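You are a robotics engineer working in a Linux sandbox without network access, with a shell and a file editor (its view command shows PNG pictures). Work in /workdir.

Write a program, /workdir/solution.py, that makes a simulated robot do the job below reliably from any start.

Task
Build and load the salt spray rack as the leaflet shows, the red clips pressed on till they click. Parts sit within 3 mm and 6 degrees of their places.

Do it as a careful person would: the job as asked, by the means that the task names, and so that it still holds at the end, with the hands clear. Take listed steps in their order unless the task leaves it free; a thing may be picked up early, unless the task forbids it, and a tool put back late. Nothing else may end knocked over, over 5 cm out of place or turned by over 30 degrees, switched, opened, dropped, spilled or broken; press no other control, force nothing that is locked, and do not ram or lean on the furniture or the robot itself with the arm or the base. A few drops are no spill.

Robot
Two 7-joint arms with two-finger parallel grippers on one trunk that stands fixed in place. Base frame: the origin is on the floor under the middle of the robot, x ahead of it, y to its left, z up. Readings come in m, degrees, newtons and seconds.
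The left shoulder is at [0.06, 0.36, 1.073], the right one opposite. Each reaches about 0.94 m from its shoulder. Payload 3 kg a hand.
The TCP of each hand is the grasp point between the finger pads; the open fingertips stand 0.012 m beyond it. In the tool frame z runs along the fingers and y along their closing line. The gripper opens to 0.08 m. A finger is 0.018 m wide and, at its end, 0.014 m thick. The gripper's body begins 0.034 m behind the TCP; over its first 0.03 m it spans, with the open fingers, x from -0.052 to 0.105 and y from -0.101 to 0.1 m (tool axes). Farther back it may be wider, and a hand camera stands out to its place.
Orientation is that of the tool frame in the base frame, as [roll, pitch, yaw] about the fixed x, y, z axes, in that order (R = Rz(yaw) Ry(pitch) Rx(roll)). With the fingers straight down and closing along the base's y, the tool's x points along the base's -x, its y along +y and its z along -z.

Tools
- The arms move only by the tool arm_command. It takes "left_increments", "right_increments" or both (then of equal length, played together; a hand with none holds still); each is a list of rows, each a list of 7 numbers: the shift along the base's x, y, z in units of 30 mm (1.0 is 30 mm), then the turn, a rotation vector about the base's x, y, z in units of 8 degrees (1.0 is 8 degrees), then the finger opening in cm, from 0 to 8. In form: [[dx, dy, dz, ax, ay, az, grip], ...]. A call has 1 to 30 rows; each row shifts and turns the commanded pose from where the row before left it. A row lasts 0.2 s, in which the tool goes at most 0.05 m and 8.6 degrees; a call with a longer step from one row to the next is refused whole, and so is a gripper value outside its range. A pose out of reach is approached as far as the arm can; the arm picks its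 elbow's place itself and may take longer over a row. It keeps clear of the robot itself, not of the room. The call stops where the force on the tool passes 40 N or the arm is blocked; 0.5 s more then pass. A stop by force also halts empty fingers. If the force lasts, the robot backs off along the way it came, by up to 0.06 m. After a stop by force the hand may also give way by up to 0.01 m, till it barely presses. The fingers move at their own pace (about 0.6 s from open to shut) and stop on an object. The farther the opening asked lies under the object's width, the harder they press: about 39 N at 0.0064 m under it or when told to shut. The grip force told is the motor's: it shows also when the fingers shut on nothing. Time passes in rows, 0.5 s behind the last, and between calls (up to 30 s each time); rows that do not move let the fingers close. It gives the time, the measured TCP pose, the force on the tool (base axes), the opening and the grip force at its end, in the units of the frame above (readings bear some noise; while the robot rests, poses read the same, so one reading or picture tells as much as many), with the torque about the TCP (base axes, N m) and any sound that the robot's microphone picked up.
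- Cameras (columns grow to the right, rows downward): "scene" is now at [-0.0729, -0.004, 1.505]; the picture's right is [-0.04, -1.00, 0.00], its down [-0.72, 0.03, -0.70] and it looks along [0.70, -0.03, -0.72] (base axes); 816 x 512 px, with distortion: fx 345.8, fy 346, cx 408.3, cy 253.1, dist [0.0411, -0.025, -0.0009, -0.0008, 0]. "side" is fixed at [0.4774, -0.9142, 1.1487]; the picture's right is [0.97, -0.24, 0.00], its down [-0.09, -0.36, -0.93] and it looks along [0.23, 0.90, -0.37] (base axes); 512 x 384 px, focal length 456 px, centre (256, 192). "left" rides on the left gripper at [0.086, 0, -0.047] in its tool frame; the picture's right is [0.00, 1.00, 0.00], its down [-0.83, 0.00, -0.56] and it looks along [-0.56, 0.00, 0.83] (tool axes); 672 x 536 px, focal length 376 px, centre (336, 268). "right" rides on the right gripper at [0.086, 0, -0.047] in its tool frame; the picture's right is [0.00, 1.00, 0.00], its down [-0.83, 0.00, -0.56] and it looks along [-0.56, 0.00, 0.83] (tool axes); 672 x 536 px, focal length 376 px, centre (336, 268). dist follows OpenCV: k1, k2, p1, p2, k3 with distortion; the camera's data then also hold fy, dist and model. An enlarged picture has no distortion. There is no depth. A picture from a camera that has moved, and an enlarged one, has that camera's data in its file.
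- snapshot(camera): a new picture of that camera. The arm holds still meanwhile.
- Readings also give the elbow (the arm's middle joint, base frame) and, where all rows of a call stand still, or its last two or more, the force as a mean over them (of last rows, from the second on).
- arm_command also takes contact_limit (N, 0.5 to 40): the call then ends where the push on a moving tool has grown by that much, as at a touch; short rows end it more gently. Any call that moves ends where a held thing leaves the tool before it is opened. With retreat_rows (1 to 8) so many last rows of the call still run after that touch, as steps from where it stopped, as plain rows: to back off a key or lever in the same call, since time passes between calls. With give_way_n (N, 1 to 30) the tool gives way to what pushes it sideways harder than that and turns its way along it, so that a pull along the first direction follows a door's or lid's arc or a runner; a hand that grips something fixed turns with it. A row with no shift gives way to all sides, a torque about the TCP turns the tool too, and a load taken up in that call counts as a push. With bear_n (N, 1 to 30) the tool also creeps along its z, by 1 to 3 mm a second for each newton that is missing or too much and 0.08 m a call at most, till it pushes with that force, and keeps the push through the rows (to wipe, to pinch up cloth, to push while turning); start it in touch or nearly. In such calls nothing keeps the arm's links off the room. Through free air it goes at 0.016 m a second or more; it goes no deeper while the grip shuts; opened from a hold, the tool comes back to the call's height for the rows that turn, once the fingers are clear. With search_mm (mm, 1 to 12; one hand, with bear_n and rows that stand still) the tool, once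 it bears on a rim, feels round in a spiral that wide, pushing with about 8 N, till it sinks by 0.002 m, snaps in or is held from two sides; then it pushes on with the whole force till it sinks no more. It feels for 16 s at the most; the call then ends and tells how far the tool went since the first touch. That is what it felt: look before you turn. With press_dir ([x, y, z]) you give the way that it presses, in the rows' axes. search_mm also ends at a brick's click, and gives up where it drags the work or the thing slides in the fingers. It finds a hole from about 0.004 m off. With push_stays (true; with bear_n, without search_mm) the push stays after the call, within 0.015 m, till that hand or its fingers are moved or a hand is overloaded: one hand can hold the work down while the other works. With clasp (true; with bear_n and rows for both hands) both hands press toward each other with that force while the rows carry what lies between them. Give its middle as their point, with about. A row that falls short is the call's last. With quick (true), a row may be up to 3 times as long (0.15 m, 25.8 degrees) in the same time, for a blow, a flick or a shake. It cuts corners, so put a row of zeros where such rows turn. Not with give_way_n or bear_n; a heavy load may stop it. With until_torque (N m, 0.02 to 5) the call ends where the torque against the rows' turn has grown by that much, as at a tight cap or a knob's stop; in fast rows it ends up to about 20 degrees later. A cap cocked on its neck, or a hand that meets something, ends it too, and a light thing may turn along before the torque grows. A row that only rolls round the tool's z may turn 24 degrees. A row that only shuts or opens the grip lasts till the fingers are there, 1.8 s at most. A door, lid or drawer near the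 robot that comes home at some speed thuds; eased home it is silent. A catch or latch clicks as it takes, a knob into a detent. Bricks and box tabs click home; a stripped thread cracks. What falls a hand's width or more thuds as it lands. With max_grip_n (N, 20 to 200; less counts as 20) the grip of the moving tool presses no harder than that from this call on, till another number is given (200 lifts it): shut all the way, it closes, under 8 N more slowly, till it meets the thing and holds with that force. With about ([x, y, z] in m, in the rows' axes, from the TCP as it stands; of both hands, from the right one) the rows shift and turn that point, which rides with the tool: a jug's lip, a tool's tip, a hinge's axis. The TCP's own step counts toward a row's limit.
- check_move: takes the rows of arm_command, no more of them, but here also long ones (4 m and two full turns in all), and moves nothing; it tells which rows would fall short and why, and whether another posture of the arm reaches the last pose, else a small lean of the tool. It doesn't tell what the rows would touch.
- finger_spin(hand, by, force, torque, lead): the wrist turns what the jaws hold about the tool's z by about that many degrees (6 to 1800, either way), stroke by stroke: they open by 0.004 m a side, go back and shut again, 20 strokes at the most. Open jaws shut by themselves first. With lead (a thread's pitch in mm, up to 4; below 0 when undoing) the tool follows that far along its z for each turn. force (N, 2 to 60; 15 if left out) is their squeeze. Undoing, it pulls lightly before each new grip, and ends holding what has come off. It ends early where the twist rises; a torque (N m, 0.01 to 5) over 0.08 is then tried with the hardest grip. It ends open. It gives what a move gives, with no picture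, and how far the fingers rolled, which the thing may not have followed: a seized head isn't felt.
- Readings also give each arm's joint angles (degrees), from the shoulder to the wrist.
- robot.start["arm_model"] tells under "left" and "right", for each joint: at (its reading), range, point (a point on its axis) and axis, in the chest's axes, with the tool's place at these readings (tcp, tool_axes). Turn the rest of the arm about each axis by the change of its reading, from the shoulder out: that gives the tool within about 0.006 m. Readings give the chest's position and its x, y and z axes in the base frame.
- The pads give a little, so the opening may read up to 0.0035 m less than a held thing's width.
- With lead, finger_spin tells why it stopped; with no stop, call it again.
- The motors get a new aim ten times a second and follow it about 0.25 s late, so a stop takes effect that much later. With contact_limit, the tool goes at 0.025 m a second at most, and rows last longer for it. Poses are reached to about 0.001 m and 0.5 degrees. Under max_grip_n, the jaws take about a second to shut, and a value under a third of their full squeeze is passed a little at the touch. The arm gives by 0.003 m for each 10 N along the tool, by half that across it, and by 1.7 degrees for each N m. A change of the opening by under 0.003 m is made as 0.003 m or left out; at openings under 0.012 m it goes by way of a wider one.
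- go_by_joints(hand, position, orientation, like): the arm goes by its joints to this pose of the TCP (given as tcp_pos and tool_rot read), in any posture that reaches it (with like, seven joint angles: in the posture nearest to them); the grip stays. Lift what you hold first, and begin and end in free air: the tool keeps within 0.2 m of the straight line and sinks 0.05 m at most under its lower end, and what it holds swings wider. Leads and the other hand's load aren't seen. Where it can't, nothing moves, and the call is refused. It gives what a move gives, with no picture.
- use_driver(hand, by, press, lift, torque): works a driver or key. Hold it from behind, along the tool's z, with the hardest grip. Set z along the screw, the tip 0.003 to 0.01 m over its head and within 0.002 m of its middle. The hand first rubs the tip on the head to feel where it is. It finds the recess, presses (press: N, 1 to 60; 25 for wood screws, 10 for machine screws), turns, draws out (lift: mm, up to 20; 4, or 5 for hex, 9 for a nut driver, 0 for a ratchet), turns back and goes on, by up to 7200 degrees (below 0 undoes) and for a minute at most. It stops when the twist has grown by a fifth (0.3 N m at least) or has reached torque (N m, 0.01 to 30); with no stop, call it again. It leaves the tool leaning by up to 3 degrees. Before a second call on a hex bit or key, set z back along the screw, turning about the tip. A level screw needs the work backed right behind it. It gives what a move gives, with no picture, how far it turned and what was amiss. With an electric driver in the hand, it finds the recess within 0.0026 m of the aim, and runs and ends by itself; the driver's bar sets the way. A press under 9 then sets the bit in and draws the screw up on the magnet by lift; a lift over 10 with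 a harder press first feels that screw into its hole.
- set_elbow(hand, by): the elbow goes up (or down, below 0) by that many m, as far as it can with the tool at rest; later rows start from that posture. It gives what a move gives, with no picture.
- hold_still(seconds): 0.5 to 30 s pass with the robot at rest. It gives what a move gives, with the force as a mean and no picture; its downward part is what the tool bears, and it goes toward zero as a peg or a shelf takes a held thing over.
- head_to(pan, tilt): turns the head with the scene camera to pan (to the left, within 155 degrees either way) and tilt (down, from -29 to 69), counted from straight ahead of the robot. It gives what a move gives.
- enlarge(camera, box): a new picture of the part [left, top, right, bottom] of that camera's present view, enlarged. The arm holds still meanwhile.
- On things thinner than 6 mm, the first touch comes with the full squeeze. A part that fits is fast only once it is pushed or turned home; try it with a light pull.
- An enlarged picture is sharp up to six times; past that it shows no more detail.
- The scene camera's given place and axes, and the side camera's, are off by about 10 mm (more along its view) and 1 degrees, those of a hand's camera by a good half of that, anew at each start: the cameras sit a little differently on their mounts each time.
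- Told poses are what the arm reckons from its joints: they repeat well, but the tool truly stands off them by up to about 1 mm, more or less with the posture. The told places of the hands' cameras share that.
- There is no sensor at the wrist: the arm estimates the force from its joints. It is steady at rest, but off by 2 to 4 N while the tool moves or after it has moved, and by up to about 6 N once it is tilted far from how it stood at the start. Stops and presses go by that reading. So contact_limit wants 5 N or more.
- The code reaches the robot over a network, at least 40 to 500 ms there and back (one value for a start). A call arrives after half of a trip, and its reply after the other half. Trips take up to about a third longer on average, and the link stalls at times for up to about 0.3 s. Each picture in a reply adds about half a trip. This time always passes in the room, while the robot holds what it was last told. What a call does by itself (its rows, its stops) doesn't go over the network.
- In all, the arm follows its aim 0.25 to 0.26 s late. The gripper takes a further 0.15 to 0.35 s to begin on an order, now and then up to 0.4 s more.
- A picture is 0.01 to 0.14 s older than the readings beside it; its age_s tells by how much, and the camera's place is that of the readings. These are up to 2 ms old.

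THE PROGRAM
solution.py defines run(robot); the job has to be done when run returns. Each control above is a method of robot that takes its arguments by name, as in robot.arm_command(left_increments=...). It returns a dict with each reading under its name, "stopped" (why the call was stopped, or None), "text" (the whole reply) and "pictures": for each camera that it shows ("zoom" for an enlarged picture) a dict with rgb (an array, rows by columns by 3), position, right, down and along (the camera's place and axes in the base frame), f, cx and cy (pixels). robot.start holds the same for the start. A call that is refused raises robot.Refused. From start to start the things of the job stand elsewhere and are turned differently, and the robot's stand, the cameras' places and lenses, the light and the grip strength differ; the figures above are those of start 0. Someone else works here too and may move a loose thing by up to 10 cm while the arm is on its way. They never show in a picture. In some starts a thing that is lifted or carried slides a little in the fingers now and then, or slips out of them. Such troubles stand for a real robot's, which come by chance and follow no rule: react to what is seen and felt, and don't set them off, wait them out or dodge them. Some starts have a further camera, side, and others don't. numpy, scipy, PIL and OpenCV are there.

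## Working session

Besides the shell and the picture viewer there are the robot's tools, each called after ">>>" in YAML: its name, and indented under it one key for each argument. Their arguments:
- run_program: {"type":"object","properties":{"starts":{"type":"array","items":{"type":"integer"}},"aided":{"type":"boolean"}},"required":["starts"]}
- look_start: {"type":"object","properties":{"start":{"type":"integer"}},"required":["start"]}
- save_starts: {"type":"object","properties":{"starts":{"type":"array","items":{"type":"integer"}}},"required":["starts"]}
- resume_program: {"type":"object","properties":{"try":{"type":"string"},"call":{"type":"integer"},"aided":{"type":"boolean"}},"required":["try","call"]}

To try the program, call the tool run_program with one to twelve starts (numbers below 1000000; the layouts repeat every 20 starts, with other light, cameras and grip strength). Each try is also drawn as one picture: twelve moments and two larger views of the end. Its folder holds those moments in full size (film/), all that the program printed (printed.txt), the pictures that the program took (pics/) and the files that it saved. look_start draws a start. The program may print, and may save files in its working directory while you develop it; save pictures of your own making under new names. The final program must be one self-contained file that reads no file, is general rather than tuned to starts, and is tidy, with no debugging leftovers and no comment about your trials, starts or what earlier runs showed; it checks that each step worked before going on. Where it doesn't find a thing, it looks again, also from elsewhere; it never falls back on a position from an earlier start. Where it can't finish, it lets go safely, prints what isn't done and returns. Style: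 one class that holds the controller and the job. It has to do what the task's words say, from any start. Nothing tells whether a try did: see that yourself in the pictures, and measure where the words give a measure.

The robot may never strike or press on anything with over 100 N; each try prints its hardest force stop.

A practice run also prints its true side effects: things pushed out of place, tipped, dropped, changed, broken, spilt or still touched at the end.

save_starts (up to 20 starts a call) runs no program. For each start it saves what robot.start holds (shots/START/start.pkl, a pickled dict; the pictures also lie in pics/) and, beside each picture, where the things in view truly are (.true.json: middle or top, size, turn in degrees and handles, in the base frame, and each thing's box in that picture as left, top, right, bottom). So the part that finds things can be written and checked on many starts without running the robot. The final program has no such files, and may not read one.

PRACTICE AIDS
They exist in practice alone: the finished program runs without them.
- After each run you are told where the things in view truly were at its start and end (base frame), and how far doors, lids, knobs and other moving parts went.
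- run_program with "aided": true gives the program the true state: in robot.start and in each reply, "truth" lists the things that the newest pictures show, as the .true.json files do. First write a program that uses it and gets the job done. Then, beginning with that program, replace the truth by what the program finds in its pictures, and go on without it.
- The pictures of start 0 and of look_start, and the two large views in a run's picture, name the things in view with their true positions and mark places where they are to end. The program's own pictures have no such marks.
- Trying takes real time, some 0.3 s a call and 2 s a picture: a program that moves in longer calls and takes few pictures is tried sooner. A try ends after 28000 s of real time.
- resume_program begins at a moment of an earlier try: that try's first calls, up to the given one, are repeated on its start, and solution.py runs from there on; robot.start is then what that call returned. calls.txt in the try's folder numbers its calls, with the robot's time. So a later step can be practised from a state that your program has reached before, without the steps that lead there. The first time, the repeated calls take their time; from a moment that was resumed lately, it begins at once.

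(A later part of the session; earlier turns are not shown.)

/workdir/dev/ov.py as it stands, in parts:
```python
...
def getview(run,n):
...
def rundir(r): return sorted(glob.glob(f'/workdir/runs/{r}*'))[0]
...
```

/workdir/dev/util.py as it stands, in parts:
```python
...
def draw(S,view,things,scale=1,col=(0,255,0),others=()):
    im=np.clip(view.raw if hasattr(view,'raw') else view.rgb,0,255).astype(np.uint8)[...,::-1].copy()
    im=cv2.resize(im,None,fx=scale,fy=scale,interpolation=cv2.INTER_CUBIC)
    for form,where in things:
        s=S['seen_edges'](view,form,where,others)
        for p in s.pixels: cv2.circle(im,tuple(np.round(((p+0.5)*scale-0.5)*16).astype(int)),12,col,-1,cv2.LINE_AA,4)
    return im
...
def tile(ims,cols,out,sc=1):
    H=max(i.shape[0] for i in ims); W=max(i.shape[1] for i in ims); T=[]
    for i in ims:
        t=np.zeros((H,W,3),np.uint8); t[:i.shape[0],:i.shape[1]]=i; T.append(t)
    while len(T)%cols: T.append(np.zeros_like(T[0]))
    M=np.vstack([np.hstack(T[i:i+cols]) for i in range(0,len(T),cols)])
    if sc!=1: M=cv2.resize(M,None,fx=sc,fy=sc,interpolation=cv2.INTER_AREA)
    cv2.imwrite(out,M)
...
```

```bash
cd /workdir/dev && grep -v "^  #" ../runs/019_start74/log.txt | tail -32 | cut -c1-200; echo; grep -v "^  #" ../runs/019_start76/log.txt | sed -n 25,70p | cut -c1-200
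```

```text
TAKE left cheek cost 0.2 lean 10 give [0 0] lift 0.0 open 16 at [0.676 0.426 0.808]
   confirm cheek share 0.86 moved [-1.1 -0.4  0.2] [-0.5  0.4 -0.6]
   held cheek share 0.87 moved [0.3 0.  0. ] [-0.3 -0.6 -0.1]
PUT  seat cost 0.1 lean 9 give [0 0] lift 0.0 open 16 at [0.817 0.135 0.813]
   held cheek share 0.92 moved [-0.2  0.2 -0. ] [ 0.3  0.4 -0. ]
   base base share 0.89 moved [ 0.2 -0.2  0.2] [-0.  0. -0.]
   inserted short 14.7 miss [  0.6   0.  -14.7] [0.  0.2 0.2]
   inserted short 14.6 miss [  0.1   0.  -14.6] [0.  0.2 0.2]
   inserted short 0.7 miss [ 0.8 -0.4 -0.7] [ 0.1 -0.3  0.4]
   base base share 0.85 moved [-0.5  0.1 -0.1] [0. 0. 0.]
   sits cheek share 0.88 moved [ 1.  -0.2 -0. ] [ 0.2  0.3 -0. ]
CHECKPOINT 68
TAKE left bar cost 4.0 lean 20 give [0 0] lift 0.0 open 34 at [0.792 0.378 0.774]
   confirm bar share 0.95 moved [-0.6 -0.6  0.2] [-0.1  0.1 -0.2]
   held bar share 0.89 moved [ 0.  -0.2  0.1] [-0.1  0.1  0.1]
PUT  seat cost 2.9 lean 20 give [4 0] lift 0.0 open 38 at [0.844 0.076 0.831]
   held bar share 0.90 moved [ 0.   0.  -0.1] [-0. -0.  0.]
   base base share 0.82 moved [-0.2  0.4  0.2] [-0.1  0.   0.1]
   host cheek share 0.69 moved [-0.3  0.   0.1] [-0.1 -0.1  0. ]
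   host cheek share 0.91 moved [-0.5 -0.2 -0.1] [ 0.2 -0.   0.2]
   inserted short 1.0 miss [-0.  -0.7 -1. ] [0.1 0.  0. ]
   base base share 0.83 moved [ 0.1 -0.1  0.2] [-0.  0.  0.]
   sits bar share 0.94 moved [ 0.5  0.7 -0.1] [-0.1  0.5  0.2]
CHECKPOINT 81
TAKE left bar cost 33.3 lean 30 give [  4 -45] lift 2.9 open 70 at [0.921 0.283 0.759]
   confirm bar share 0.85 moved [-0.3 -0.1  0.3] [-0.4 -0.9 -0.1]
CHECKPOINT 87
TAKE left bar cost 31.0 lean 41 give [  8 -30] lift 4.8 open 50 at [0.933 0.275 0.761]
   confirm bar share 0.93 moved [0.  0.3 0.4] [-0.1  0.5  0.1]
CHECKPOINT 100
STUCK no bar can be found and taken
seated 3 of 15, calls 108, sim 300 s, real 470 s

   inserted short 1.1 miss [-0.6  0.6 -1.1] [-0.2 -0.  -0. ]
   base base share 0.85 moved [-0.1  0.1  0. ] [-0. -0. -0.]
   sits cheek share 0.94 moved [ 0.8 -0.1  0.9] [ 0.2 -0.1 -0.1]
CHECKPOINT 79
TAKE left bar cost 2.3 lean 20 give [0 0] lift 0.0 open 34 at [0.804 0.288 0.773]
   confirm bar share 0.95 moved [ 0.3 -0.3  1.3] [-0.1 -0.   0.1]
   held bar share 0.92 moved [ 0.  -0.5  0.4] [ 0.2 -0.2 -0.3]
PUT  seat cost 1.3 lean 21 give [4 0] lift 0.0 open 34 at [ 0.793 -0.023  0.832]
   held bar share 0.92 moved [ 0.  -0.   0.1] [-0.  -0.2  0. ]
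   base base share 0.83 moved [ 0.  0. -0.] [ 0. -0.  0.]
   host cheek share 0.00 moved [0. 0. 0.] [0. 0. 0.]
   host cheek share 0.83 moved [-0.4 -0.2 -0.2] [ 0.1 -0.   0.2]
   inserted short 9.1 miss [ 0.2  0.2 -9.1] [-0.3 -0.1  0.4]
   inserted short 1.0 miss [ 0. -0. -1.] [ 0.2 -0.1  0.1]
   base base share 0.80 moved [ 0.1 -0.1 -0.1] [-0. -0.  0.]
   sits bar share 0.94 moved [ 0.8 -0.1  0.1] [-0.2  1.1  0. ]
CHECKPOINT 93
DRAG l bar cost 24 [0.898 0.312 0.776] [-27.  82.   0.] l23
CHECKPOINT 98
DRAG l bar cost 29 [0.897 0.39  0.77 ] [-60.  94.   0.] l23
CHECKPOINT 110
TAKE left bar cost 22.2 lean 11 give [4 0] lift 1.8 open 34 at [0.845 0.398 0.757]
   confirm bar share 0.93 moved [ 0.1 -0.3  0.3] [-0.1  0.4 -0. ]
SETBACK #119 the fingers met something beside the bar
CHECKPOINT 120
TAKE left bar cost 22.1 lean 12 give [4 0] lift 1.5 open 34 at [0.845 0.398 0.757]
   confirm bar share 0.94 moved [-0.2 -0.5  0.2] [-0.2  0.6 -0. ]
SETBACK #129 the fingers met something beside the bar
CHECKPOINT 130
TAKE left bar cost 24.5 lean 8 give [8 0] lift 4.6 open 38 at [0.845 0.398 0.758]
   confirm bar share 0.92 moved [ 0.2 -0.7  0.3] [-0. -0.  0.]
SETBACK #139 the fingers met something beside the bar
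CHECKPOINT 140
TAKE left bar cost 22.8 lean 11 give [4 0] lift 3.1 open 34 at [0.846 0.398 0.758]
   confirm bar share 0.95 moved [ 0.2 -0.   0.3] [-0.1  0.2  0. ]
SETBACK #149 the fingers met something beside the bar
CHECKPOINT 150
TAKE left bar cost 22.2 lean 12 give [4 0] lift 4.7 open 34 at [0.838 0.421 0.76 ]
   confirm bar share 0.93 moved [-0.1 -0.2  0.3] [0.1 0.4 0. ]
SETBACK #159 the fingers met something beside the bar
CHECKPOINT 160
TAKE left bar cost 22.0 lean 12 give [4 0] lift 1.4 open 34 at [0.845 0.398 0.757]
   confirm bar share 0.94 moved [ 0.1 -0.4  0.2] [-0.1  0.6  0. ]
SETBACK #169 the fingers met something beside the bar
CHECKPOINT 170
TAKE left bar cost 22.6 lean 11 give [4 0] lift 2.7 open 34 at [0.846 0.398 0.758]
```

View /workdir/runs/019_start74/film.png

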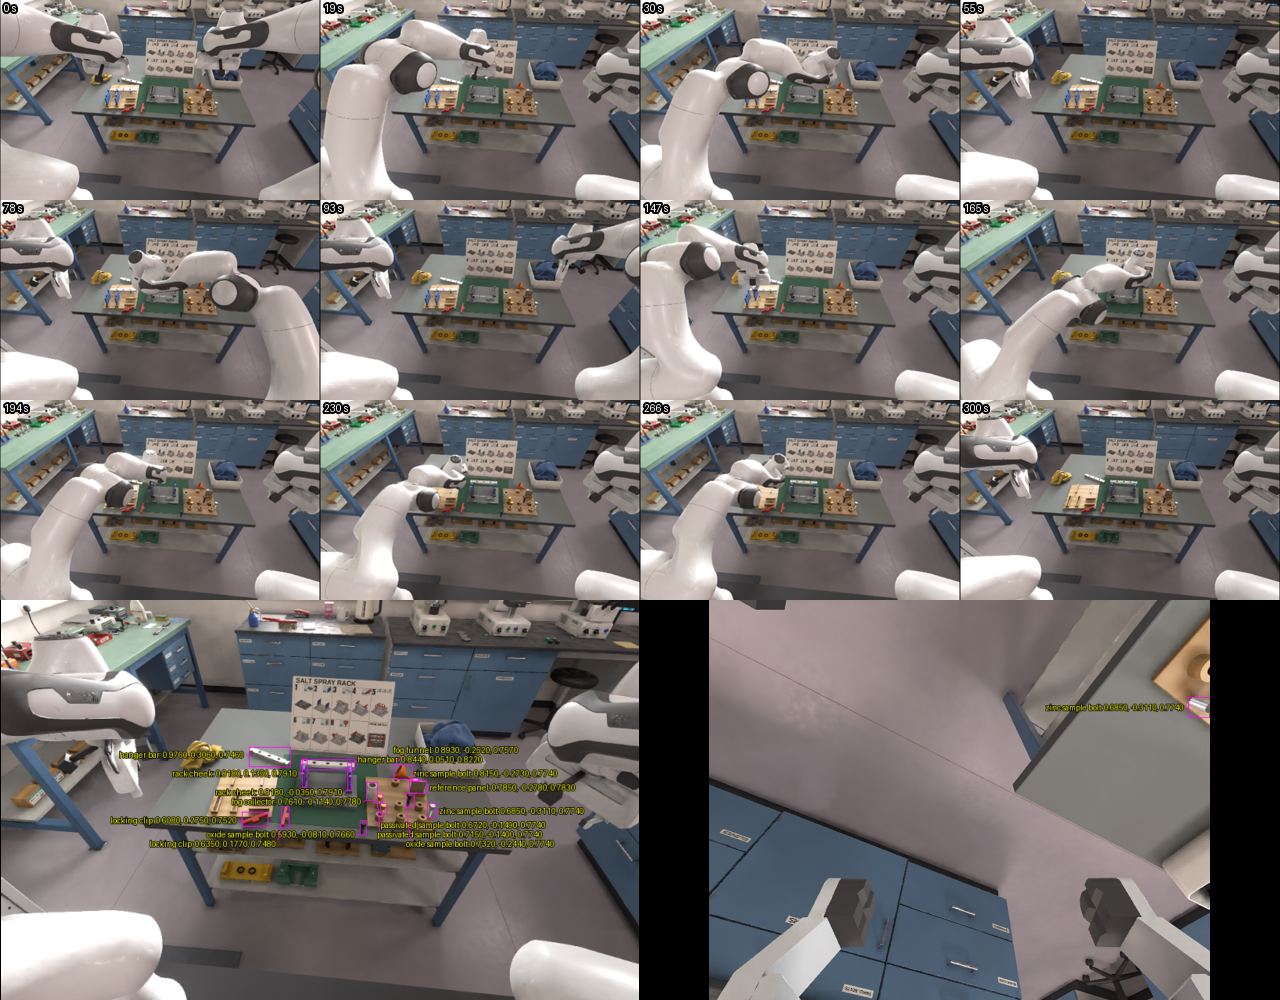

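```bash
cd /workdir/dev && awk '/CHECKPOINT 81/,/STUCK/' ../runs/019_start74/log.txt | cut -c1-260; echo; awk '/CHECKPOINT 93/,/CHECKPOINT 130/' ../runs/019_start76/log.txt | cut -c1-280
```

```text
CHECKPOINT 81
TAKE left bar cost 33.3 lean 30 give [  4 -45] lift 2.9 open 70 at [0.921 0.283 0.759]
  #82 230s arm_c l n=21  pos [0.9219, 0.284, 0.788] F [0.1, 0.0, 1.6] op 0.0703 gf 0.0 j [6, 77, 0, 45, -26, 35, -125] |   
  #83 look l off [-0.2  0.5  0.4] [ 0.1  0.1 -0.1]
   confirm bar share 0.85 moved [-0.3 -0.1  0.3] [-0.4 -0.9 -0.1]
  #84 233s arm_c l n=8 {'contact_limit': 7} pos [0.9209, 0.283, 0.7586] F [-0.9, 1.1, 1.3] op 0.0703 gf 0.0 j [6, 82, 0, 40, -26, 33, -124] |   
  #85 237s arm_c l n=1 {'max_grip_n': 20} pos [0.9225, 0.2827, 0.7653] F [-2.9, -0.2, 11.4] op 0.0 gf 28.4 j [6, 81, 0, 41, -26, 32, -124] |   
  #86 239s arm_c l n=1  pos [0.9224, 0.2826, 0.7652] F [0.1, -1.5, 1.4] op 0.0699 gf 0.0 j [6, 80, 0, 42, -26, 32, -123] |   
  #87 241s arm_c l n=4  pos [0.9212, 0.2825, 0.7888] F [-1.2, -0.3, 0.6] op 0.0699 gf 0.1 j [6, 76, 0, 47, -27, 32, -123] |   
CHECKPOINT 87
  #88 245s arm_c l n=14  pos [0.9059, 0.2725, 0.9363] F [-0.7, -0.5, 0.8] op 0.0799 gf 0.1 j [-1, 55, 13, 64, -34, 39, -178] |   
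  #89 look l off [-0.2  0.6  0.3] [ 0.1  0.  -0.1]
  #90 250s arm_c l n=20  pos [0.8976, 0.3978, 0.9303] F [0.9, -0.8, 0.8] op 0.0799 gf 0.1 j [-8, 57, 8, 57, -5, 50, -105] |   
  #91 look l off [-0.6  0.2  0.3] [ 0.   0.  -0.1]
  #92 256s arm_c l n=25  pos [0.8553, 0.3345, 0.9302] F [0.1, 0.1, -0.1] op 0.0799 gf 0.1 j [3, 51, -6, 65, 23, 58, 25] |   
  #93 look l off [-0.1  0.1  0.1] [ 0.1  0.  -0.1]
TAKE left bar cost 31.0 lean 41 give [  8 -30] lift 4.8 open 50 at [0.933 0.275 0.761]
  #94 266s arm_c l n=30  pos [0.9342, 0.2739, 0.8363] F [-1.5, 1.9, 2.1] op 0.0505 gf 0.1 j [10, 71, -7, 51, -35, 27, -106] |   
  #95 268s arm_c l n=6  pos [0.933, 0.2747, 0.7897] F [-2.6, 1.0, 1.7] op 0.0505 gf 0.0 j [10, 79, -7, 44, -34, 28, -106] |   
  #96 look l off [-0.7  0.5  0.3] [ 0.1  0.  -0.1]
   confirm bar share 0.93 moved [0.  0.3 0.4] [-0.1  0.5  0.1]
  #97 271s arm_c l n=8 {'contact_limit': 7} pos [0.9342, 0.2742, 0.7605] F [1.1, -0.3, -0.2] op 0.0505 gf 0.0 j [9, 88, -6, 30, -32, 31, -109] |   
  #98 274s arm_c l n=1 {'max_grip_n': 20} pos [0.9352, 0.2735, 0.7645] F [-0.3, 0.0, 7.0] op 0.0 gf 1.3 j [9, 87, -6, 32, -32, 30, -109] |   
  #99 276s arm_c l n=1  pos [0.9351, 0.2735, 0.7647] F [-1.1, 1.1, 1.1] op 0.0503 gf 0.1 j [9, 87, -6, 33, -33, 30, -108] |   
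  #100 278s arm_c l n=4  pos [0.9343, 0.2745, 0.7903] F [-0.6, 1.3, -0.3] op 0.0503 gf 0.0 j [10, 79, -6, 43, -34, 28, -107] |   
CHECKPOINT 100
  #101 282s arm_c l n=15  pos [0.9292, 0.2602, 0.9365] F [0.1, 0.6, 0.9] op 0.0799 gf 0.0 j [2, 64, 14, 48, -34, 46, -178] |   
  #102 look l off [-0.3  0.7  0.3] [ 0.1  0.  -0.1]
  #103 286s arm_c l n=13  pos [0.932, 0.3719, 0.9368] F [-0.8, 0.6, 0.3] op 0.0799 gf 0.1 j [-16, 63, 26, 53, -13, 41, -162] |   
  #104 look l off [-0.4  0.3  0.4] [ 0.1  0.  -0.1]
  #105 291s arm_c l n=19  pos [0.8872, 0.355, 0.9294] F [0.5, 0.2, -0.9] op 0.0799 gf 0.0 j [2, 54, -1, 61, -9, 50, -65] |   
  #106 look l off [-0.5  0.2 -0.1] [ 0.   0.1 -0.1]
STUCK no bar can be found and taken

CHECKPOINT 93
DRAG l bar cost 24 [0.898 0.312 0.776] [-27.  82.   0.] l23
  #94 304s arm_c l n=23  pos [0.8977, 0.3116, 0.7999] F [1.0, -1.0, 0.7] op 0.0 gf 27.1 j [4, 67, -3, 58, 21, 34, 0] |   
  #95 307s arm_c l n=11 {'contact_limit': 6} pos [0.8976, 0.3116, 0.7755] F [1.2, 1.3, 3.0] op 0.0 gf 27.2 j [4, 71, -2, 56, 21, 34, 0] |   
  #96 311s arm_c l n=18 {'bear_n': 8, 'press_dir': [0, 0, -1]} pos [0.8717, 0.3925, 0.7691] F [-0.5, -5.0, 8.2] op 0.0 gf 26.5 j [-4, 65, 1, 67, 23, 29, -10] |   
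  #97 312s arm_c l n=1  pos [0.8717, 0.3925, 0.7691] F [-0.6, -4.9, 8.5] op 0.0 gf 26.9 j [-4, 65, 1, 67, 23, 29, -10] |   
  #98 314s arm_c l n=4  pos [0.8692, 0.394, 0.7926] F [-0.9, -1.2, -1.6] op 0.0 gf 26.9 j [-4, 62, 0, 70, 23, 30, -10] |   
CHECKPOINT 98
  #99 317s arm_c l n=12  pos [0.8117, 0.3061, 0.9326] F [-1.5, -1.0, -0.9] op 0.0796 gf 0.0 j [13, 45, -13, 73, 9, 62, 21] |   
  #100 look l off [0.3 0.2 0.3] [-0.  0. -0.]
  #101 324s arm_c l n=26  pos [0.8668, 0.4125, 0.9283] F [0.2, -1.3, -2.2] op 0.0796 gf 0.0 j [-17, 51, 18, 69, -6, 47, -127] |   
  #102 look l off [ 0.6 -0.6  0.3] [-0.   0.1  0. ]
  #103 329s arm_c l n=16  pos [0.889, 0.2945, 0.9427] F [-1.5, 0.1, -1.5] op 0.0796 gf 0.0 j [-4, 56, 18, 57, -30, 55, -173] |   
  #104 look l off [ 0.5 -0.1  0.3] [0. 0. 0.]
DRAG l bar cost 29 [0.897 0.39  0.77 ] [-60.  94.   0.] l23
  #105 366s arm_c l n=30  pos [0.8947, 0.3721, 0.8315] F [-1.2, -1.1, 0.3] op 0.0 gf 29.0 j [10, 63, -16, 64, 15, 33, 20] |   
  #106 370s arm_c l n=13  pos [0.8961, 0.3912, 0.794] F [-1.1, -0.7, -0.6] op 0.0 gf 28.6 j [12, 69, -22, 61, 27, 31, 64] |   
  #107 373s arm_c l n=11 {'contact_limit': 6} pos [0.8968, 0.3903, 0.7694] F [0.3, -1.7, 2.4] op 0.0 gf 28.9 j [11, 73, -21, 58, 27, 30, 64] |   
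  #108 378s arm_c l n=22 {'bear_n': 8, 'press_dir': [0, 0, -1]} pos [0.838, 0.4819, 0.7693] F [1.7, -1.2, 8.8] op 0.0 gf 29.0 j [4, 61, -15, 79, 31, 20, 49] |   
  #109 379s arm_c l n=1  pos [0.838, 0.4819, 0.7693] F [1.4, -1.8, 8.8] op 0.0 gf 28.9 j [4, 61, -15, 79, 31, 20, 49] |   
  #110 381s arm_c l n=4  pos [0.8355, 0.4834, 0.7922] F [0.1, -0.7, -0.9] op 0.0 gf 29.0 j [5, 58, -16, 82, 31, 21, 49] |   
CHECKPOINT 110
  #111 385s arm_c l n=13  pos [0.8148, 0.3543, 0.9327] F [-0.5, -1.4, -2.3] op 0.0796 gf 0.0 j [17, 49, -25, 69, 18, 66, 69] |   
  #112 look l off [ 0.3 -0.1  0.2] [-0.  0.  0.]
  #113 390s arm_c l n=21  pos [0.7796, 0.4724, 0.9329] F [-0.9, -1.3, -2.4] op 0.0796 gf 0.1 j [-6, 40, -4, 81, 4, 59, -54] |   
  #114 look l off [ 0.4 -0.3  0.2] [-0.1 -0.   0.1]
  #115 396s arm_c l n=22  pos [0.8566, 0.4311, 0.9456] F [0.2, -1.0, -1.3] op 0.0796 gf 0.1 j [-14, 49, 14, 68, -16, 53, -161] |   
  #116 look l off [ 0.4 -0.   0.4] [-0.1 -0.   0.1]
TAKE left bar cost 22.2 lean 11 give [4 0] lift 1.8 open 34 at [0.845 0.398 0.757]
  #117 406s arm_c l n=22  pos [0.8444, 0.3977, 0.7866] F [-0.4, -0.4, -1.2] op 0.0335 gf 0.0 j [2, 66, -5, 56, -8, 56, -67] |   
  #118 look l off [ 0.4 -0.1  0.1] [0. 0. 0.]
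   confirm bar share 0.93 moved [ 0.1 -0.3  0.3] [-0.1  0.4 -0. ]
  #119 409s arm_c l n=8 {'contact_limit': 7} pos [0.8451, 0.3974, 0.7643] F [1.4, -0.2, -1.6] op 0.0335 gf 0.1 j [2, 70, -5, 54, -8, 55, -66] | stopped in row 7 (left hand): the force on the tool changed by as much as was asked; the commanded pose now li  
SETBACK #119 the fingers met something beside the bar
  #120 411s arm_c l n=5  pos [0.8454, 0.3978, 0.7942] F [-1.0, -0.4, -2.7] op 0.0335 gf 0.1 j [2, 66, -5, 55, -8, 58, -66] |   
CHECKPOINT 120
  #121 416s arm_c l n=18  pos [0.8703, 0.3988, 0.9424] F [-0.5, -1.3, -1.3] op 0.0799 gf 0.0 j [-2, 55, 5, 55, -23, 63, -144] |   
  #122 look l off [ 0.3 -0.   0.3] [-0.1  0.   0. ]
  #123 421s arm_c l n=20  pos [0.8008, 0.4841, 0.9326] F [-0.4, -1.1, -1.8] op 0.0799 gf 0.1 j [-10, 45, -1, 72, 3, 62, -71] |   
  #124 look l off [ 0.7 -0.1  0.1] [-0.  0. -0.]
  #125 427s arm_c l n=21  pos [0.8015, 0.3599, 0.9329] F [-0.8, -1.2, -2.2] op 0.0799 gf 0.0 j [16, 44, -22, 76, 16, 62, 52] |   
  #126 look l off [ 0.4 -0.1  0.4] [ 0. -0.  0.]
TAKE left bar cost 22.1 lean 12 give [4 0] lift 1.5 open 34 at [0.845 0.398 0.757]
  #127 436s arm_c l n=26  pos [0.8448, 0.398, 0.7861] F [0.3, -1.4, -1.0] op 0.0338 gf 0.0 j [1, 66, -3, 58, -11, 55, -65] |   
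  #128 look l off [ 0.2 -0.4  0.2] [-0.1  0.1  0.1]
   confirm bar share 0.94 moved [-0.2 -0.5  0.2] [-0.2  0.6 -0. ]
  #129 440s arm_c l n=8 {'contact_limit': 7} pos [0.8451, 0.3974, 0.7644] F [-1.6, 0.3, -0.1] op 0.0338 gf 0.1 j [1, 69, -2, 54, -11, 56, -65] | stopped in row 7 (left hand): the force on the tool changed by as much as was asked; the commanded pose now li  
SETBACK #129 the fingers met something beside the bar
  #130 441s arm_c l n=5  pos [0.8453, 0.3974, 0.794] F [0.3, -2.0, -3.4] op 0.0338 gf 0.0 j [1, 65, -2, 57, -11, 57, -66] |   
CHECKPOINT 130
```

```bash
cd /workdir && cat src/d_arm.py src/e_relief.py; cat dev/ck.py; cat dev/ov.py
```

```text
# ---------------------------------------------------------------------------------------------
# The arms' joints
# ---------------------------------------------------------------------------------------------

def make_arm(model, chest):
    axes = unit(np.array(model["axis"]) @ chest[:3, :3].T)
    tool = chest @ pose(model["tcp"], Rotation.from_matrix(np.array(model["tool_axes"]).T).as_matrix())
    low, high = np.array(model["range"]).T * DEG
    return Record(axes=axes, points=carry(chest, model["point"]), tool=tool, low=low, high=high,
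                  at=np.array(model["at"]) * DEG, twist_sign=-np.sign(axes[6] @ tool[:3, 2]))


def forward(arm, joints):
    """Tool poses, and the points and axes of the joints, for a stack of joint angles."""
    spin, shift = np.tile(np.eye(3), (len(joints), 1, 1)), np.zeros((len(joints), 3))
    points, axes = [], []
    for axis, point, angle in zip(arm.axes, arm.points, (joints - arm.at).T[:, :, None, None]):
        points.append(spin @ point + shift)
        axes.append(spin @ axis)
        k = np.cross(np.eye(3), axis)
        spin = spin @ (np.eye(3) + np.sin(angle) * k + (1 - np.cos(angle)) * (k @ k))
        shift = points[-1] - spin @ point
    return pose(shift, spin) @ arm.tool, np.stack(points, 1), np.stack(axes, 1)


def solve_arm(arm, tools):
    """Joint angles with the elbow up for a stack of tool poses, and how strained each posture is
    (infinite where the pose is out of reach)."""
    easy = np.array([0, 25, 0, 100, 0, 55, 0]) * DEG
    care = np.array([0, 0, 0.5, 0, 0.15, 0, 0])
    middle = (arm.low[6] + arm.high[6]) / 2
    joints = np.tile(easy, (len(tools), 1))
    joints[:, 6] = arm.twist_sign * lean_and_twist(tools)[1]
    low = np.r_[arm.low[:3], 27 * DEG, arm.low[4:6], -99]
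    high = np.r_[arm.high[:6], 99]
    for i in range(16):
        now, points, axes = forward(arm, joints)
        error = between(now, tools) * [1, 1, 1, 0.3, 0.3, 0.3]
        slope = np.concatenate([np.cross(axes, now[:, None, :3, 3] - points), 0.3 * axes], 2)
        drift = care * (easy - joints) * (i < 11)
        square = np.swapaxes(slope, 1, 2) @ slope + np.eye(6) * (0.002 if i < 5 else 0.0001)
        rest = error - np.einsum("nj,njk->nk", drift, slope)
        step = drift + (slope @ np.linalg.solve(square, rest[..., None]))[..., 0]
        joints = np.clip(joints + step / np.maximum(1, np.abs(step).max(1) / 0.5)[:, None], low, high)
    joints[:, 6] = (joints[:, 6] - middle + np.pi) % (2 * np.pi) + middle - np.pi
    room = np.minimum(joints - arm.low, arm.high - joints) / DEG
    elbow, wrist = joints[:, 3] / DEG, joints[:, 5] / DEG
    strain = (np.maximum(0, 30 - room.min(1)) / 15) ** 2 + (np.maximum(0, 60 - elbow) / 15) ** 2 \
        + (np.maximum(0, wrist - 110) / 20) ** 2 + (joints[:, 2] / DEG / 40) ** 2 + (joints[:, 4] / DEG / 70) ** 2
    return joints, np.where((norm(error) < MM) & (room.min(1) > 6) & (elbow > 33) & (wrist < 150), strain, np.inf)


def lean_and_twist(tools):
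    """A tool's orientation as a turn about the vertical, followed by a lean from straight down."""
    fingers = tools[..., :3, 2]
    lean = unit(np.cross(-Z, fingers)) * np.arccos(np.clip(-fingers[..., 2:], -1, 1))
    level = Rotation.from_rotvec(-lean).as_matrix() @ tools[..., :3, :3]
    return lean, np.arctan2(-level[..., 1, 0], -level[..., 0, 0])


def tool_pose(at, lean, twist):
    return pose(at, Rotation.from_rotvec(lean).as_matrix()) @ turn(Z, twist / DEG) @ DOWN


# ---------------------------------------------------------------------------------------------
# Room to move: the bench as a map of heights, in cells of 1 mm
# ---------------------------------------------------------------------------------------------

MAP_CORNER, MAP_SIZE = np.array([0.3, -0.8]), np.array([1000, 1600])


def height_map(things, bench):
    heights = np.full(MAP_SIZE, bench, np.float32)
    for thing in things:
        for piece in thing.shape.pieces:
            ends = (carry(thing.pose, piece.faces.reshape(-1, 3))[:, :2] - MAP_CORNER) / MM
            low, high = np.clip([ends.min(0), ends.max(0) + 2], 0, MAP_SIZE).astype(int)
            x, y = np.ix_(*(MAP_CORNER[k] + np.arange(low[k], high[k]) * MM for k in (0, 1)))
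            normals = piece.normals @ thing.pose[:3, :3].T
            top, bottom = np.inf, -np.inf
            for (a, b, c), offset in zip(normals, piece.offsets - normals @ thing.pose[:3, 3]):
                z = -(a * x + b * y + offset) / (c if abs(c) > 1e-6 else 1e-6)
                top, bottom = (np.minimum(top, z), bottom) if c >= -1e-6 else (top, np.maximum(bottom, z))
            patch = heights[low[0]:high[0], low[1]:high[1]]
            np.maximum(patch, np.where(top >= bottom, top, bench), out=patch, casting="unsafe")
    return heights


def widened(heights, mm):
    """The map with everything on it grown sideways."""
    corner = round(mm * 0.29)
    square, diamond = 2 * (mm - 2 * corner) + 1, cv2.getStructuringElement(cv2.MORPH_CROSS, (3, 3))
    heights = cv2.dilate(heights, np.ones((square, square), np.uint8))
    return cv2.dilate(heights, diamond, iterations=2 * corner) if corner else heights


def ground(heights, points):
    cells = np.clip(np.rint((points[..., :2] - MAP_CORNER) / MM).astype(int), 0, MAP_SIZE - 1)
    return heights[cells[..., 0], cells[..., 1]]


def headroom(heights, points):
    """How far each set of points could sink before it meets something."""
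    return (points[..., 2] - ground(heights, points)).min(-1)


def sparse(points, spacing):
    """One of the points from each cube of a grid."""
    return points[np.unique(np.rint(points / spacing), axis=0, return_index=True)[1]]


FINGER_POINTS = np.r_[box(18, (0, 14.5), (12, -6)) * MM, sparse(FINGER.edges.at, 6 * MM)]
PALM_POINTS = np.r_[PALM.corners, sparse(np.r_[PALM.edges.at, PALM.skin], 22 * MM)]
JOINT_POINTS = lathe([(60, 0), (48, -36), (25, -55)], 10) * MM


def finger_points(openings):
    points = FINGER_POINTS + np.multiply.outer(openings, Y / 2)[..., None, :]
    return np.concatenate([points, points * (1, -1, 1)], -2)


def wrist_points(arm, joints):
    """Points on the underside of the wrist and of the forearm next to it."""
    points = forward(arm, joints)[1]
    middles = np.stack([points[:, 5], 0.75 * points[:, 5] + 0.25 * points[:, 3]], 1)
    return (middles[:, :, None] + JOINT_POINTS).reshape(len(joints), 2 * len(JOINT_POINTS), 3)
from p1 import *
from ov import rundir, KINDS, getview
SEATS=[s for step in STEPS for _,s in step]
def fromck(r,n=None):
    run=rundir(r); n=n or max(int(os.path.basename(f)[2:-4]) for f in glob.glob(run+'/ck*.pkl'))
    d=pickle.load(open(f'{run}/ck{n}.pkl','rb')); b=RackBuilder(Fake(d['start0']))
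    b.things=[Record(kind=KINDS[k],shape=KINDS[k].shape,pose=p,seat=None if i is None else SEATS[i]) for k,p,i in d['things']]; b.base=b.things[0]; b.bench=d['bench']
    b.lenses={h:Record(**l) for h,l in d['lenses'].items()}; b.search=lambda kind:None
    return b
def why(b,t,hand,top=5):
    k=t.kind; room=b.room(t); arm=b.arms[hand]
    tools,costs=ways(k,k.grips,k.gives,t.pose[2,:3])
    lean=np.arccos(np.clip(-(t.pose@tools)[...,2,2],-1,1))/DEG
    tw,gi,gr=np.nonzero(lean<68); T=tools[tw,gi,gr]; s0=' %s %s at %s up %s: lean ok %d'%(hand,k.name,np.round(t.pose[:3,3],3),np.round(t.pose[2,:3],2),len(T))
    if not len(T): print(s0); return
    j,s=solve_arm(arm,t.pose@T); ok=np.isfinite(s); s0+=' reach ok %d'%ok.sum()
    tw,gi,gr,T,s,j=tw[ok],gi[ok],gr[ok],T[ok],s[ok],j[ok]
    op=least_openings(k.shape,t.pose[:3,:3],T,k.grips.widths[gr]); ok=np.isfinite(op); print(s0,' own ok',ok.sum())
    tw,gi,gr,T,s,op,j=tw[ok],gi[ok],gr[ok],T[ok],s[ok],op[ok],j[ok]
    if not len(T): return
    nd,_=lift_needed(room,t.pose@T,op); spare=headroom(room.wide, wrist_points(arm, j))
    for i in np.argsort(nd)[:top]: print('  need %.1f op %.0f give %s grip at %s lean %.0f strain %.1f spare %.0f'%(nd[i]*1000,op[i]*1000,k.gives[gi[i]],np.round((T[i]@PAD)[:3,3]*1000),lean[tw[i],gi[i],gr[i]],s[i],spare[i]*1000))
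    o=rate_taking(arm,room,t); print('  finite',np.isfinite(o.cost).sum(),len(o.cost),np.round(np.sort(o.cost)[:5],1))
def near(b,name,xy): return min([t for t in b.things if t.kind.name==name],key=lambda t:norm(t.pose[:2,3]-xy))
def topmap(b,scale=0.9):
    H=height_map(b.things,b.bench)-b.bench; c=np.rint((b.base.pose[:2,3]-MAP_CORNER)/MM).astype(int)
    im=cv2.applyColorMap(np.clip(np.sqrt(H/0.1)*255,0,255).astype(np.uint8),cv2.COLORMAP_TURBO)[c[0]-260:c[0]+300,max(0,c[1]-680):c[1]+680][::-1,::-1]
    return cv2.resize(im,None,fx=scale,fy=scale)
"""ov.py RUN n1 n2 ... : overlays of logged views"""
from off import *
KINDS={k.name:k for k in BOARDS+CLUTTER+PARTS+[RACK_BASE]}
def getview(run,n):
    d=pickle.load(open(f'{run}/v{n}.pkl','rb')); rgb=cv2.imread(f'{run}/v{n}.png')[...,::-1].copy()
    v=make_view(dict(d['pic'],rgb=rgb),Record(**d['lenses'][d['hand']])); v.raw=rgb
    v.fingers=[Record(shape=FINGER,pose=p) for p in d['fingers']]
    things=[Record(kind=KINDS[k],shape=KINDS[k].shape,pose=p,seat=s) for k,p,s in d['things']]
    fits=[]
    if os.path.exists(f'{run}/v{n}.fits'):
        with open(f'{run}/v{n}.fits','rb') as f:
            while True:
                try: fits.append(pickle.load(f))
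                except EOFError: break
    return v,d,things,fits
def rundir(r): return sorted(glob.glob(f'/workdir/runs/{r}*'))[0]
if __name__=='__main__':
    run=rundir(sys.argv[1]); ims=[]
    for n in sys.argv[2:]:
        v,d,things,fits=getview(run,int(n))
        im=draw(S,v,[(KINDS[k].shape,p) for w,k,p in fits if w!='base'] if fits else [(t.shape,t.pose) for t in things if not t.kind.fixture])
        cv2.putText(im,n+' '+' '.join(w for w,_,_ in fits),(5,20),0,0.7,(0,255,255),2); ims.append(im)
    tile(ims,3 if len(ims)>4 else 2,'/workdir/tmp/a.png',0.75 if len(ims)>4 else 1)
```

```bash
cd /workdir/dev && export OMP_NUM_THREADS=1 && cat > ov4.py <<'E'
from ov import *
ims=[]
for a in sys.argv[1:]:
    r,n=a.split(':'); v,d,things,fits=getview(rundir(r),int(n))
    im=draw(S,v,[(t.shape,t.pose) for t in things]); cv2.putText(im,a,(5,20),0,0.7,(0,255,255),2); ims.append(im)
tile(ims,3 if len(ims)>4 else 2,'/workdir/tmp/a.png',0.75 if len(ims)>4 else 1)
E
python ov4.py 019_start76:118 019_start76:114 019_start74:83 019_start74:96
```

```text
(no output)
```

View /workdir/tmp/a.png

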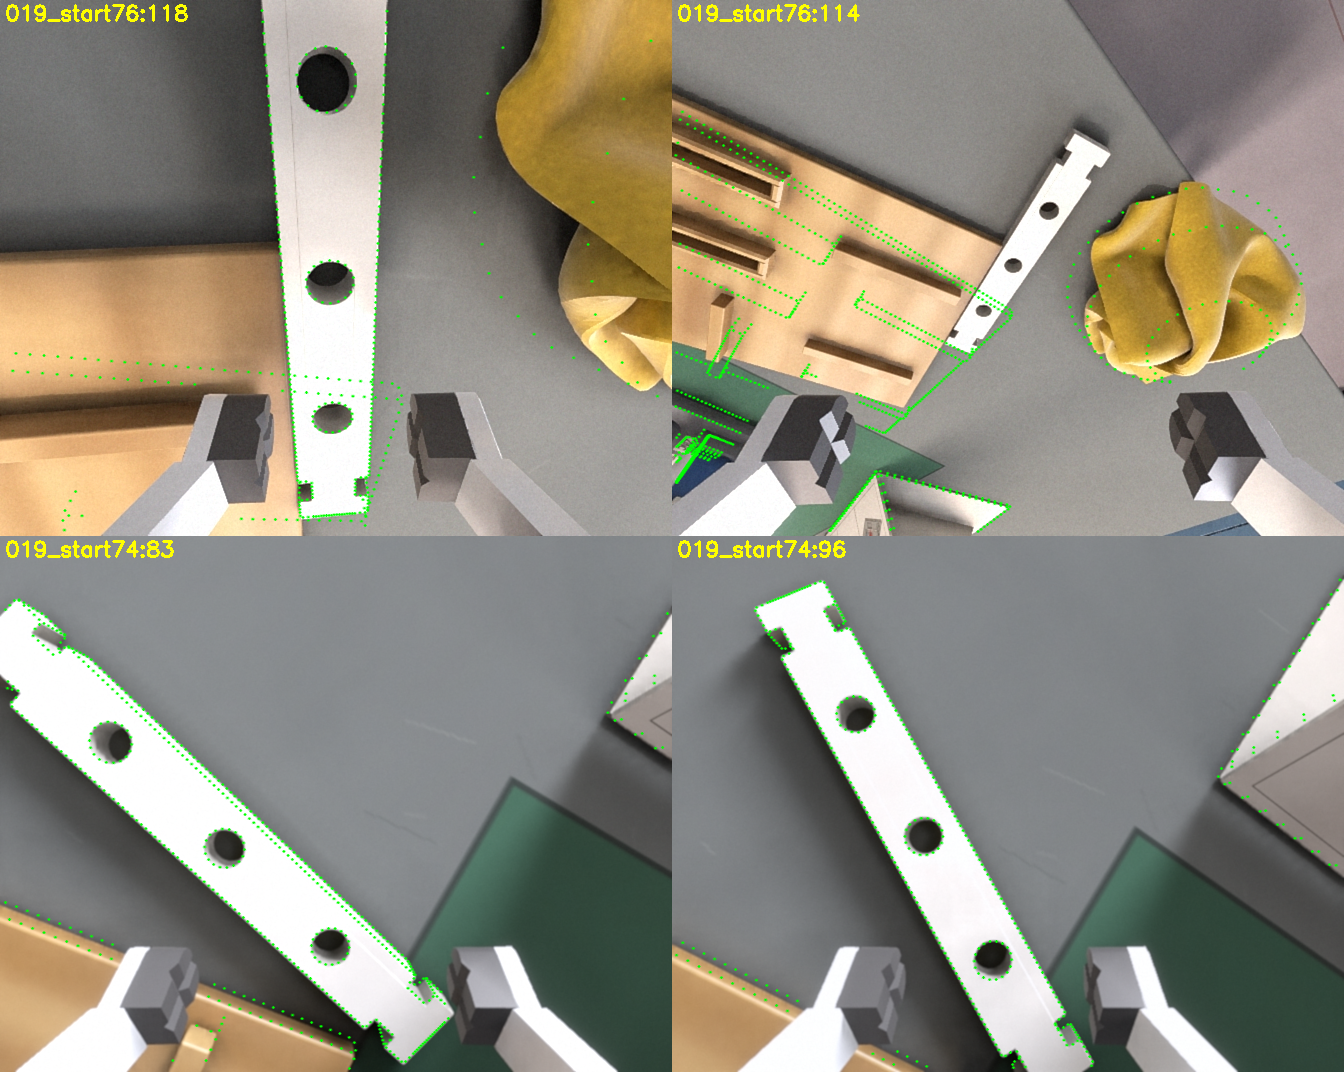

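```bash
cd /workdir/dev && for s in 61 78 73; do echo == $s; grep -E "^(TAKE|DRAG|PUT|SETB|STUCK)" ../runs/019_start$s/log.txt | cut -c1-110 | sed -n 1,22p; done; cat sm.py
```

```text
== 61
TAKE right cheek cost 3.7 lean 30 give [0 0] lift 0.0 open 16 at [0.689 0.208 0.809]
PUT  seat cost 0.7 lean 29 give [0 0] lift 0.0 open 16 at [ 0.817 -0.185  0.816]
SETBACK #45 the hand was stopped on its way
TAKE right cheek cost 0.2 lean 10 give [0 0] lift 0.0 open 16 at [ 0.802 -0.139  0.813]
PUT  seat cost 0.1 lean 9 give [0 0] lift 0.0 open 16 at [ 0.818 -0.185  0.813]
TAKE left cheek cost 1.1 lean 20 give [0 0] lift 0.0 open 16 at [0.695 0.272 0.809]
PUT  seat cost 0.8 lean 19 give [0 0] lift 0.0 open 16 at [ 0.817 -0.016  0.815]
TAKE left bar cost 4.5 lean 30 give [0 0] lift 0.0 open 34 at [0.801 0.204 0.775]
PUT  seat cost 2.6 lean 30 give [4 0] lift 0.0 open 34 at [ 0.793 -0.073  0.834]
DRAG l bar cost 16 [0.909 0.299 0.769] [-57.  85.   0.] l24
TAKE left bar cost 22.4 lean 13 give [8 0] lift 2.8 open 38 at [0.882 0.319 0.759]
PUT  park cost 16.6 lean 13 give [0 0] lift 0.6 open 34 at [ 0.627 -0.119  0.758]
TAKE right bar cost 3.3 lean 10 give [0 0] lift 0.0 open 34 at [ 0.628 -0.094  0.754]
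SETBACK #137 the bar is not where it was
TAKE right bar cost 3.9 lean 10 give [0 0] lift 0.0 open 34 at [ 0.657 -0.073  0.755]
PUT  seat cost 3.4 lean 10 give [4 0] lift 0.0 open 38 at [ 0.847 -0.145  0.832]
TAKE left clip cost 20.3 lean 40 give [0 0] lift 0.0 open 19 at [ 0.605 -0.012  0.756]
PUT  park cost 18.4 lean 50 give [0 0] lift 0.0 open 19 at [ 0.651 -0.171  0.812]
TAKE left clip cost 4.8 lean 45 give [0 0] lift 0.0 open 24 at [ 0.647 -0.18   0.785]
PUT  seat cost 2.2 lean 45 give [0 0] lift 0.0 open 24 at [ 0.818 -0.016  0.838]
TAKE left clip cost 22.9 lean 40 give [-4  0] lift 0.7 open 19 at [0.689 0.336 0.757]
PUT  park cost 20.1 lean 51 give [0 0] lift 0.0 open 19 at [ 0.633 -0.123  0.811]
== 78
TAKE right yellow bolt cost 12.2 lean 9 give [0 0] lift 0.0 open 20 at [ 0.767 -0.231  0.769]
PUT  park cost 8.1 lean 16 give [0 0] lift 0.0 open 20 at [ 0.715 -0.543  0.758]
TAKE right cheek cost 1.4 lean 19 give [0 0] lift 0.0 open 16 at [0.695 0.185 0.808]
PUT  seat cost 0.3 lean 20 give [0 0] lift 0.0 open 16 at [ 0.818 -0.185  0.814]
TAKE left cheek cost 1.2 lean 20 give [0 0] lift 0.0 open 16 at [0.695 0.25  0.808]
PUT  seat cost 1.1 lean 19 give [0 0] lift 0.0 open 16 at [ 0.818 -0.016  0.814]
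TAKE left bar cost 11.3 lean 0 give [0 0] lift 0.0 open 34 at [0.788 0.147 0.771]
PUT  park cost 11.7 lean 1 give [0 0] lift 0.2 open 34 at [ 0.656 -0.08   0.753]
TAKE right bar cost 2.4 lean 10 give [0 0] lift 0.0 open 34 at [ 0.656 -0.105  0.754]
PUT  seat cost 1.7 lean 11 give [-4  0] lift 0.0 open 34 at [ 0.844 -0.122  0.831]
DRAG l bar cost 24 [0.908 0.224 0.773] [-10. 125.   0.] l27
TAKE left bar cost 14.3 lean 31 give [-8  0] lift 3.2 open 38 at [0.894 0.309 0.76 ]
PUT  seat cost 3.1 lean 30 give [0 0] lift 0.0 open 34 at [ 0.792 -0.056  0.836]
TAKE left clip cost 20.1 lean 46 give [0 0] lift 0.0 open 23 at [0.626 0.095 0.764]
PUT  park cost 18.5 lean 50 give [0 0] lift 0.0 open 19 at [0.666 0.332 0.808]
TAKE left clip cost 5.3 lean 50 give [0 0] lift 0.0 open 24 at [0.652 0.329 0.784]
SETBACK #170 the clip is not where it was
TAKE left clip cost 3.8 lean 50 give [0 0] lift 0.0 open 24 at [0.651 0.318 0.784]
PUT  seat cost 2.3 lean 40 give [4 0] lift 0.0 open 24 at [ 0.818 -0.013  0.838]
TAKE left clip cost 24.0 lean 30 give [0 0] lift 4.3 open 19 at [0.765 0.328 0.76 ]
PUT  park cost 19.3 lean 60 give [0 0] lift 0.0 open 19 at [ 0.644 -0.042  0.81 ]
TAKE right clip cost 4.2 lean 55 give [0 0] lift 0.0 open 24 at [ 0.652 -0.032  0.783]
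== 73
TAKE right cheek cost 0.5 lean 10 give [0 0] lift 0.0 open 16 at [0.627 0.221 0.808]
PUT  seat cost 0.1 lean 10 give [0 0] lift 0.0 open 16 at [ 0.768 -0.135  0.814]
TAKE left cheek cost 0.0 lean 0 give [0 0] lift 0.0 open 16 at [0.627 0.286 0.806]
PUT  seat cost 0.0 lean 0 give [0 0] lift 0.0 open 16 at [0.768 0.034 0.811]
TAKE left bar cost 2.4 lean 20 give [0 0] lift 0.0 open 34 at [0.738 0.227 0.774]
PUT  seat cost 1.3 lean 21 give [4 0] lift 0.0 open 38 at [ 0.794 -0.023  0.833]
TAKE left bar cost 25.3 lean 40 give [-4 15] lift 2.5 open 43 at [0.894 0.235 0.759]
TAKE left bar cost 14.4 lean 31 give [-4  0] lift 2.7 open 38 at [0.896 0.232 0.76 ]
PUT  seat cost 2.6 lean 31 give [0 0] lift 0.0 open 34 at [0.741 0.019 0.836]
TAKE left clip cost 19.9 lean 40 give [0 0] lift 0.1 open 19 at [ 0.572 -0.002  0.756]
PUT  park cost 16.6 lean 52 give [0 0] lift 0.0 open 19 at [0.673 0.416 0.811]
TAKE left clip cost 3.8 lean 50 give [0 0] lift 0.0 open 24 at [0.673 0.406 0.784]
PUT  seat cost 1.6 lean 40 give [0 0] lift 0.0 open 24 at [ 0.767 -0.135  0.839]
TAKE left clip cost 22.0 lean 30 give [0 0] lift 4.6 open 19 at [0.78  0.19  0.769]
PUT  park cost 17.3 lean 60 give [0 0] lift 0.0 open 19 at [0.646 0.361 0.811]
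TAKE left clip cost 3.8 lean 55 give [0 0] lift 0.0 open 24 at [0.643 0.375 0.784]
PUT  seat cost 1.3 lean 35 give [0 0] lift 0.0 open 24 at [0.768 0.035 0.838]
TAKE right zinc bolt cost 3.9 lean 15 give [0 0] lift 0.0 open 26 at [ 0.573 -0.361  0.804]
PUT  seat cost 3.8 lean 14 give [0 0] lift 4.4 open 26 at [0.795 0.    0.843]
TAKE right yellow bolt cost 2.0 lean 4 give [0 0] lift 0.0 open 26 at [ 0.666 -0.24   0.803]
PUT  seat cost 2.2 lean 4 give [0 0] lift 4.1 open 26 at [ 0.795 -0.051  0.842]
TAKE right black bolt cost 3.1 lean 25 give [0 0] lift 0.0 open 26 at [ 0.667 -0.311  0.805]
"""sm.py RUNPREFIX: one line per move"""
import sys,glob,re
for run in sorted(glob.glob(f'/workdir/runs/{sys.argv[1]}*')):
    print('==',run.split('/')[-1]); line=''; flag=False
    def out():
        if line and (flag or len(sys.argv)>2): print(line)
    for l in open(run+'/log.txt'):
        l=l.rstrip(); w=l.split()
        if l.startswith('CHECKPOINT'): out(); line='#'+w[1]; flag=False
        elif l.startswith('TAKE'):
            m=re.match(r'TAKE (\w)\w+ (.*) cost ([\d.]+) lean (\d+) give (\[.*?\]) lift ([\d.]+) open (\d+) at \[ ?(\S+) +(\S+)',l)
            line+=' %s %s c%s l%s%s (%s,%s)'%(m[1],m[2],m[3],m[4],'' if m[5]=='[0 0]' else m[5],m[8],m[9]); flag|=m[5]!='[0 0]'
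        elif l.startswith('PUT'):
            m=re.match(r'PUT +(\w+) cost ([\d.]+) lean (\d+) give (\[.*?\]) lift ([\d.]+) open (\d+) at \[ ?(\S+) +(\S+)',l)
            line+=' | %s l%s'%(m[1],m[3])+(' (%s,%s)'%(m[7],m[8]) if m[1]=='park' else '') if m else ' | NONE'
        elif w and w[0] in('confirm','held','base','host','sits'):
            m=re.match(r' +(\w+) (.*) share ([\d.]+) moved \[(.*?)\] \[(.*?)\]',l); sh=float(m[3]); d=[float(x) for x in m[4].split()]; a=[float(x) for x in m[5].split()]
            if m[2] in('collector','funnel'): a[2]=0
            D=sum(x*x for x in d)**.5; A=sum(x*x for x in a)**.5
            bad=sh<(0.6 if w[0]=='base' else 0.66) or D>(2.2 if w[0] in('confirm','sits') else 1.5) or A>3.2
            if bad: line+=' <%s%s %.2f %.1fmm %.0fdeg>'%(w[0],' '+m[2] if w[0]=='sits' else '',sh,D,A); flag=True
        elif w and w[0]=='inserted':
            if abs(float(w[2]))>2.5 or 'short' in line: line+=' short %s'%w[2]; flag=True
        elif l.startswith('  #'):
            if 'snap' in l: line+=' snap(Fz %s)'%re.search(r'F \[.*, (\S+)\] op',l)[1]
            if 'thud' in l: line+=' THUD'; flag=True
            if 'left the tool' in l: line+=' LEFT@'+re.search(r'pos (\[.*?\])',l)[1]; flag=True
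            if 'stopped' in l and 'as was asked' not in l and 'left the tool' not in l: line+=' STOP(%s)'%l.split('|')[1][20:90]; flag=True
        else: line+=' '+l[:100]; flag=True
    out()
```

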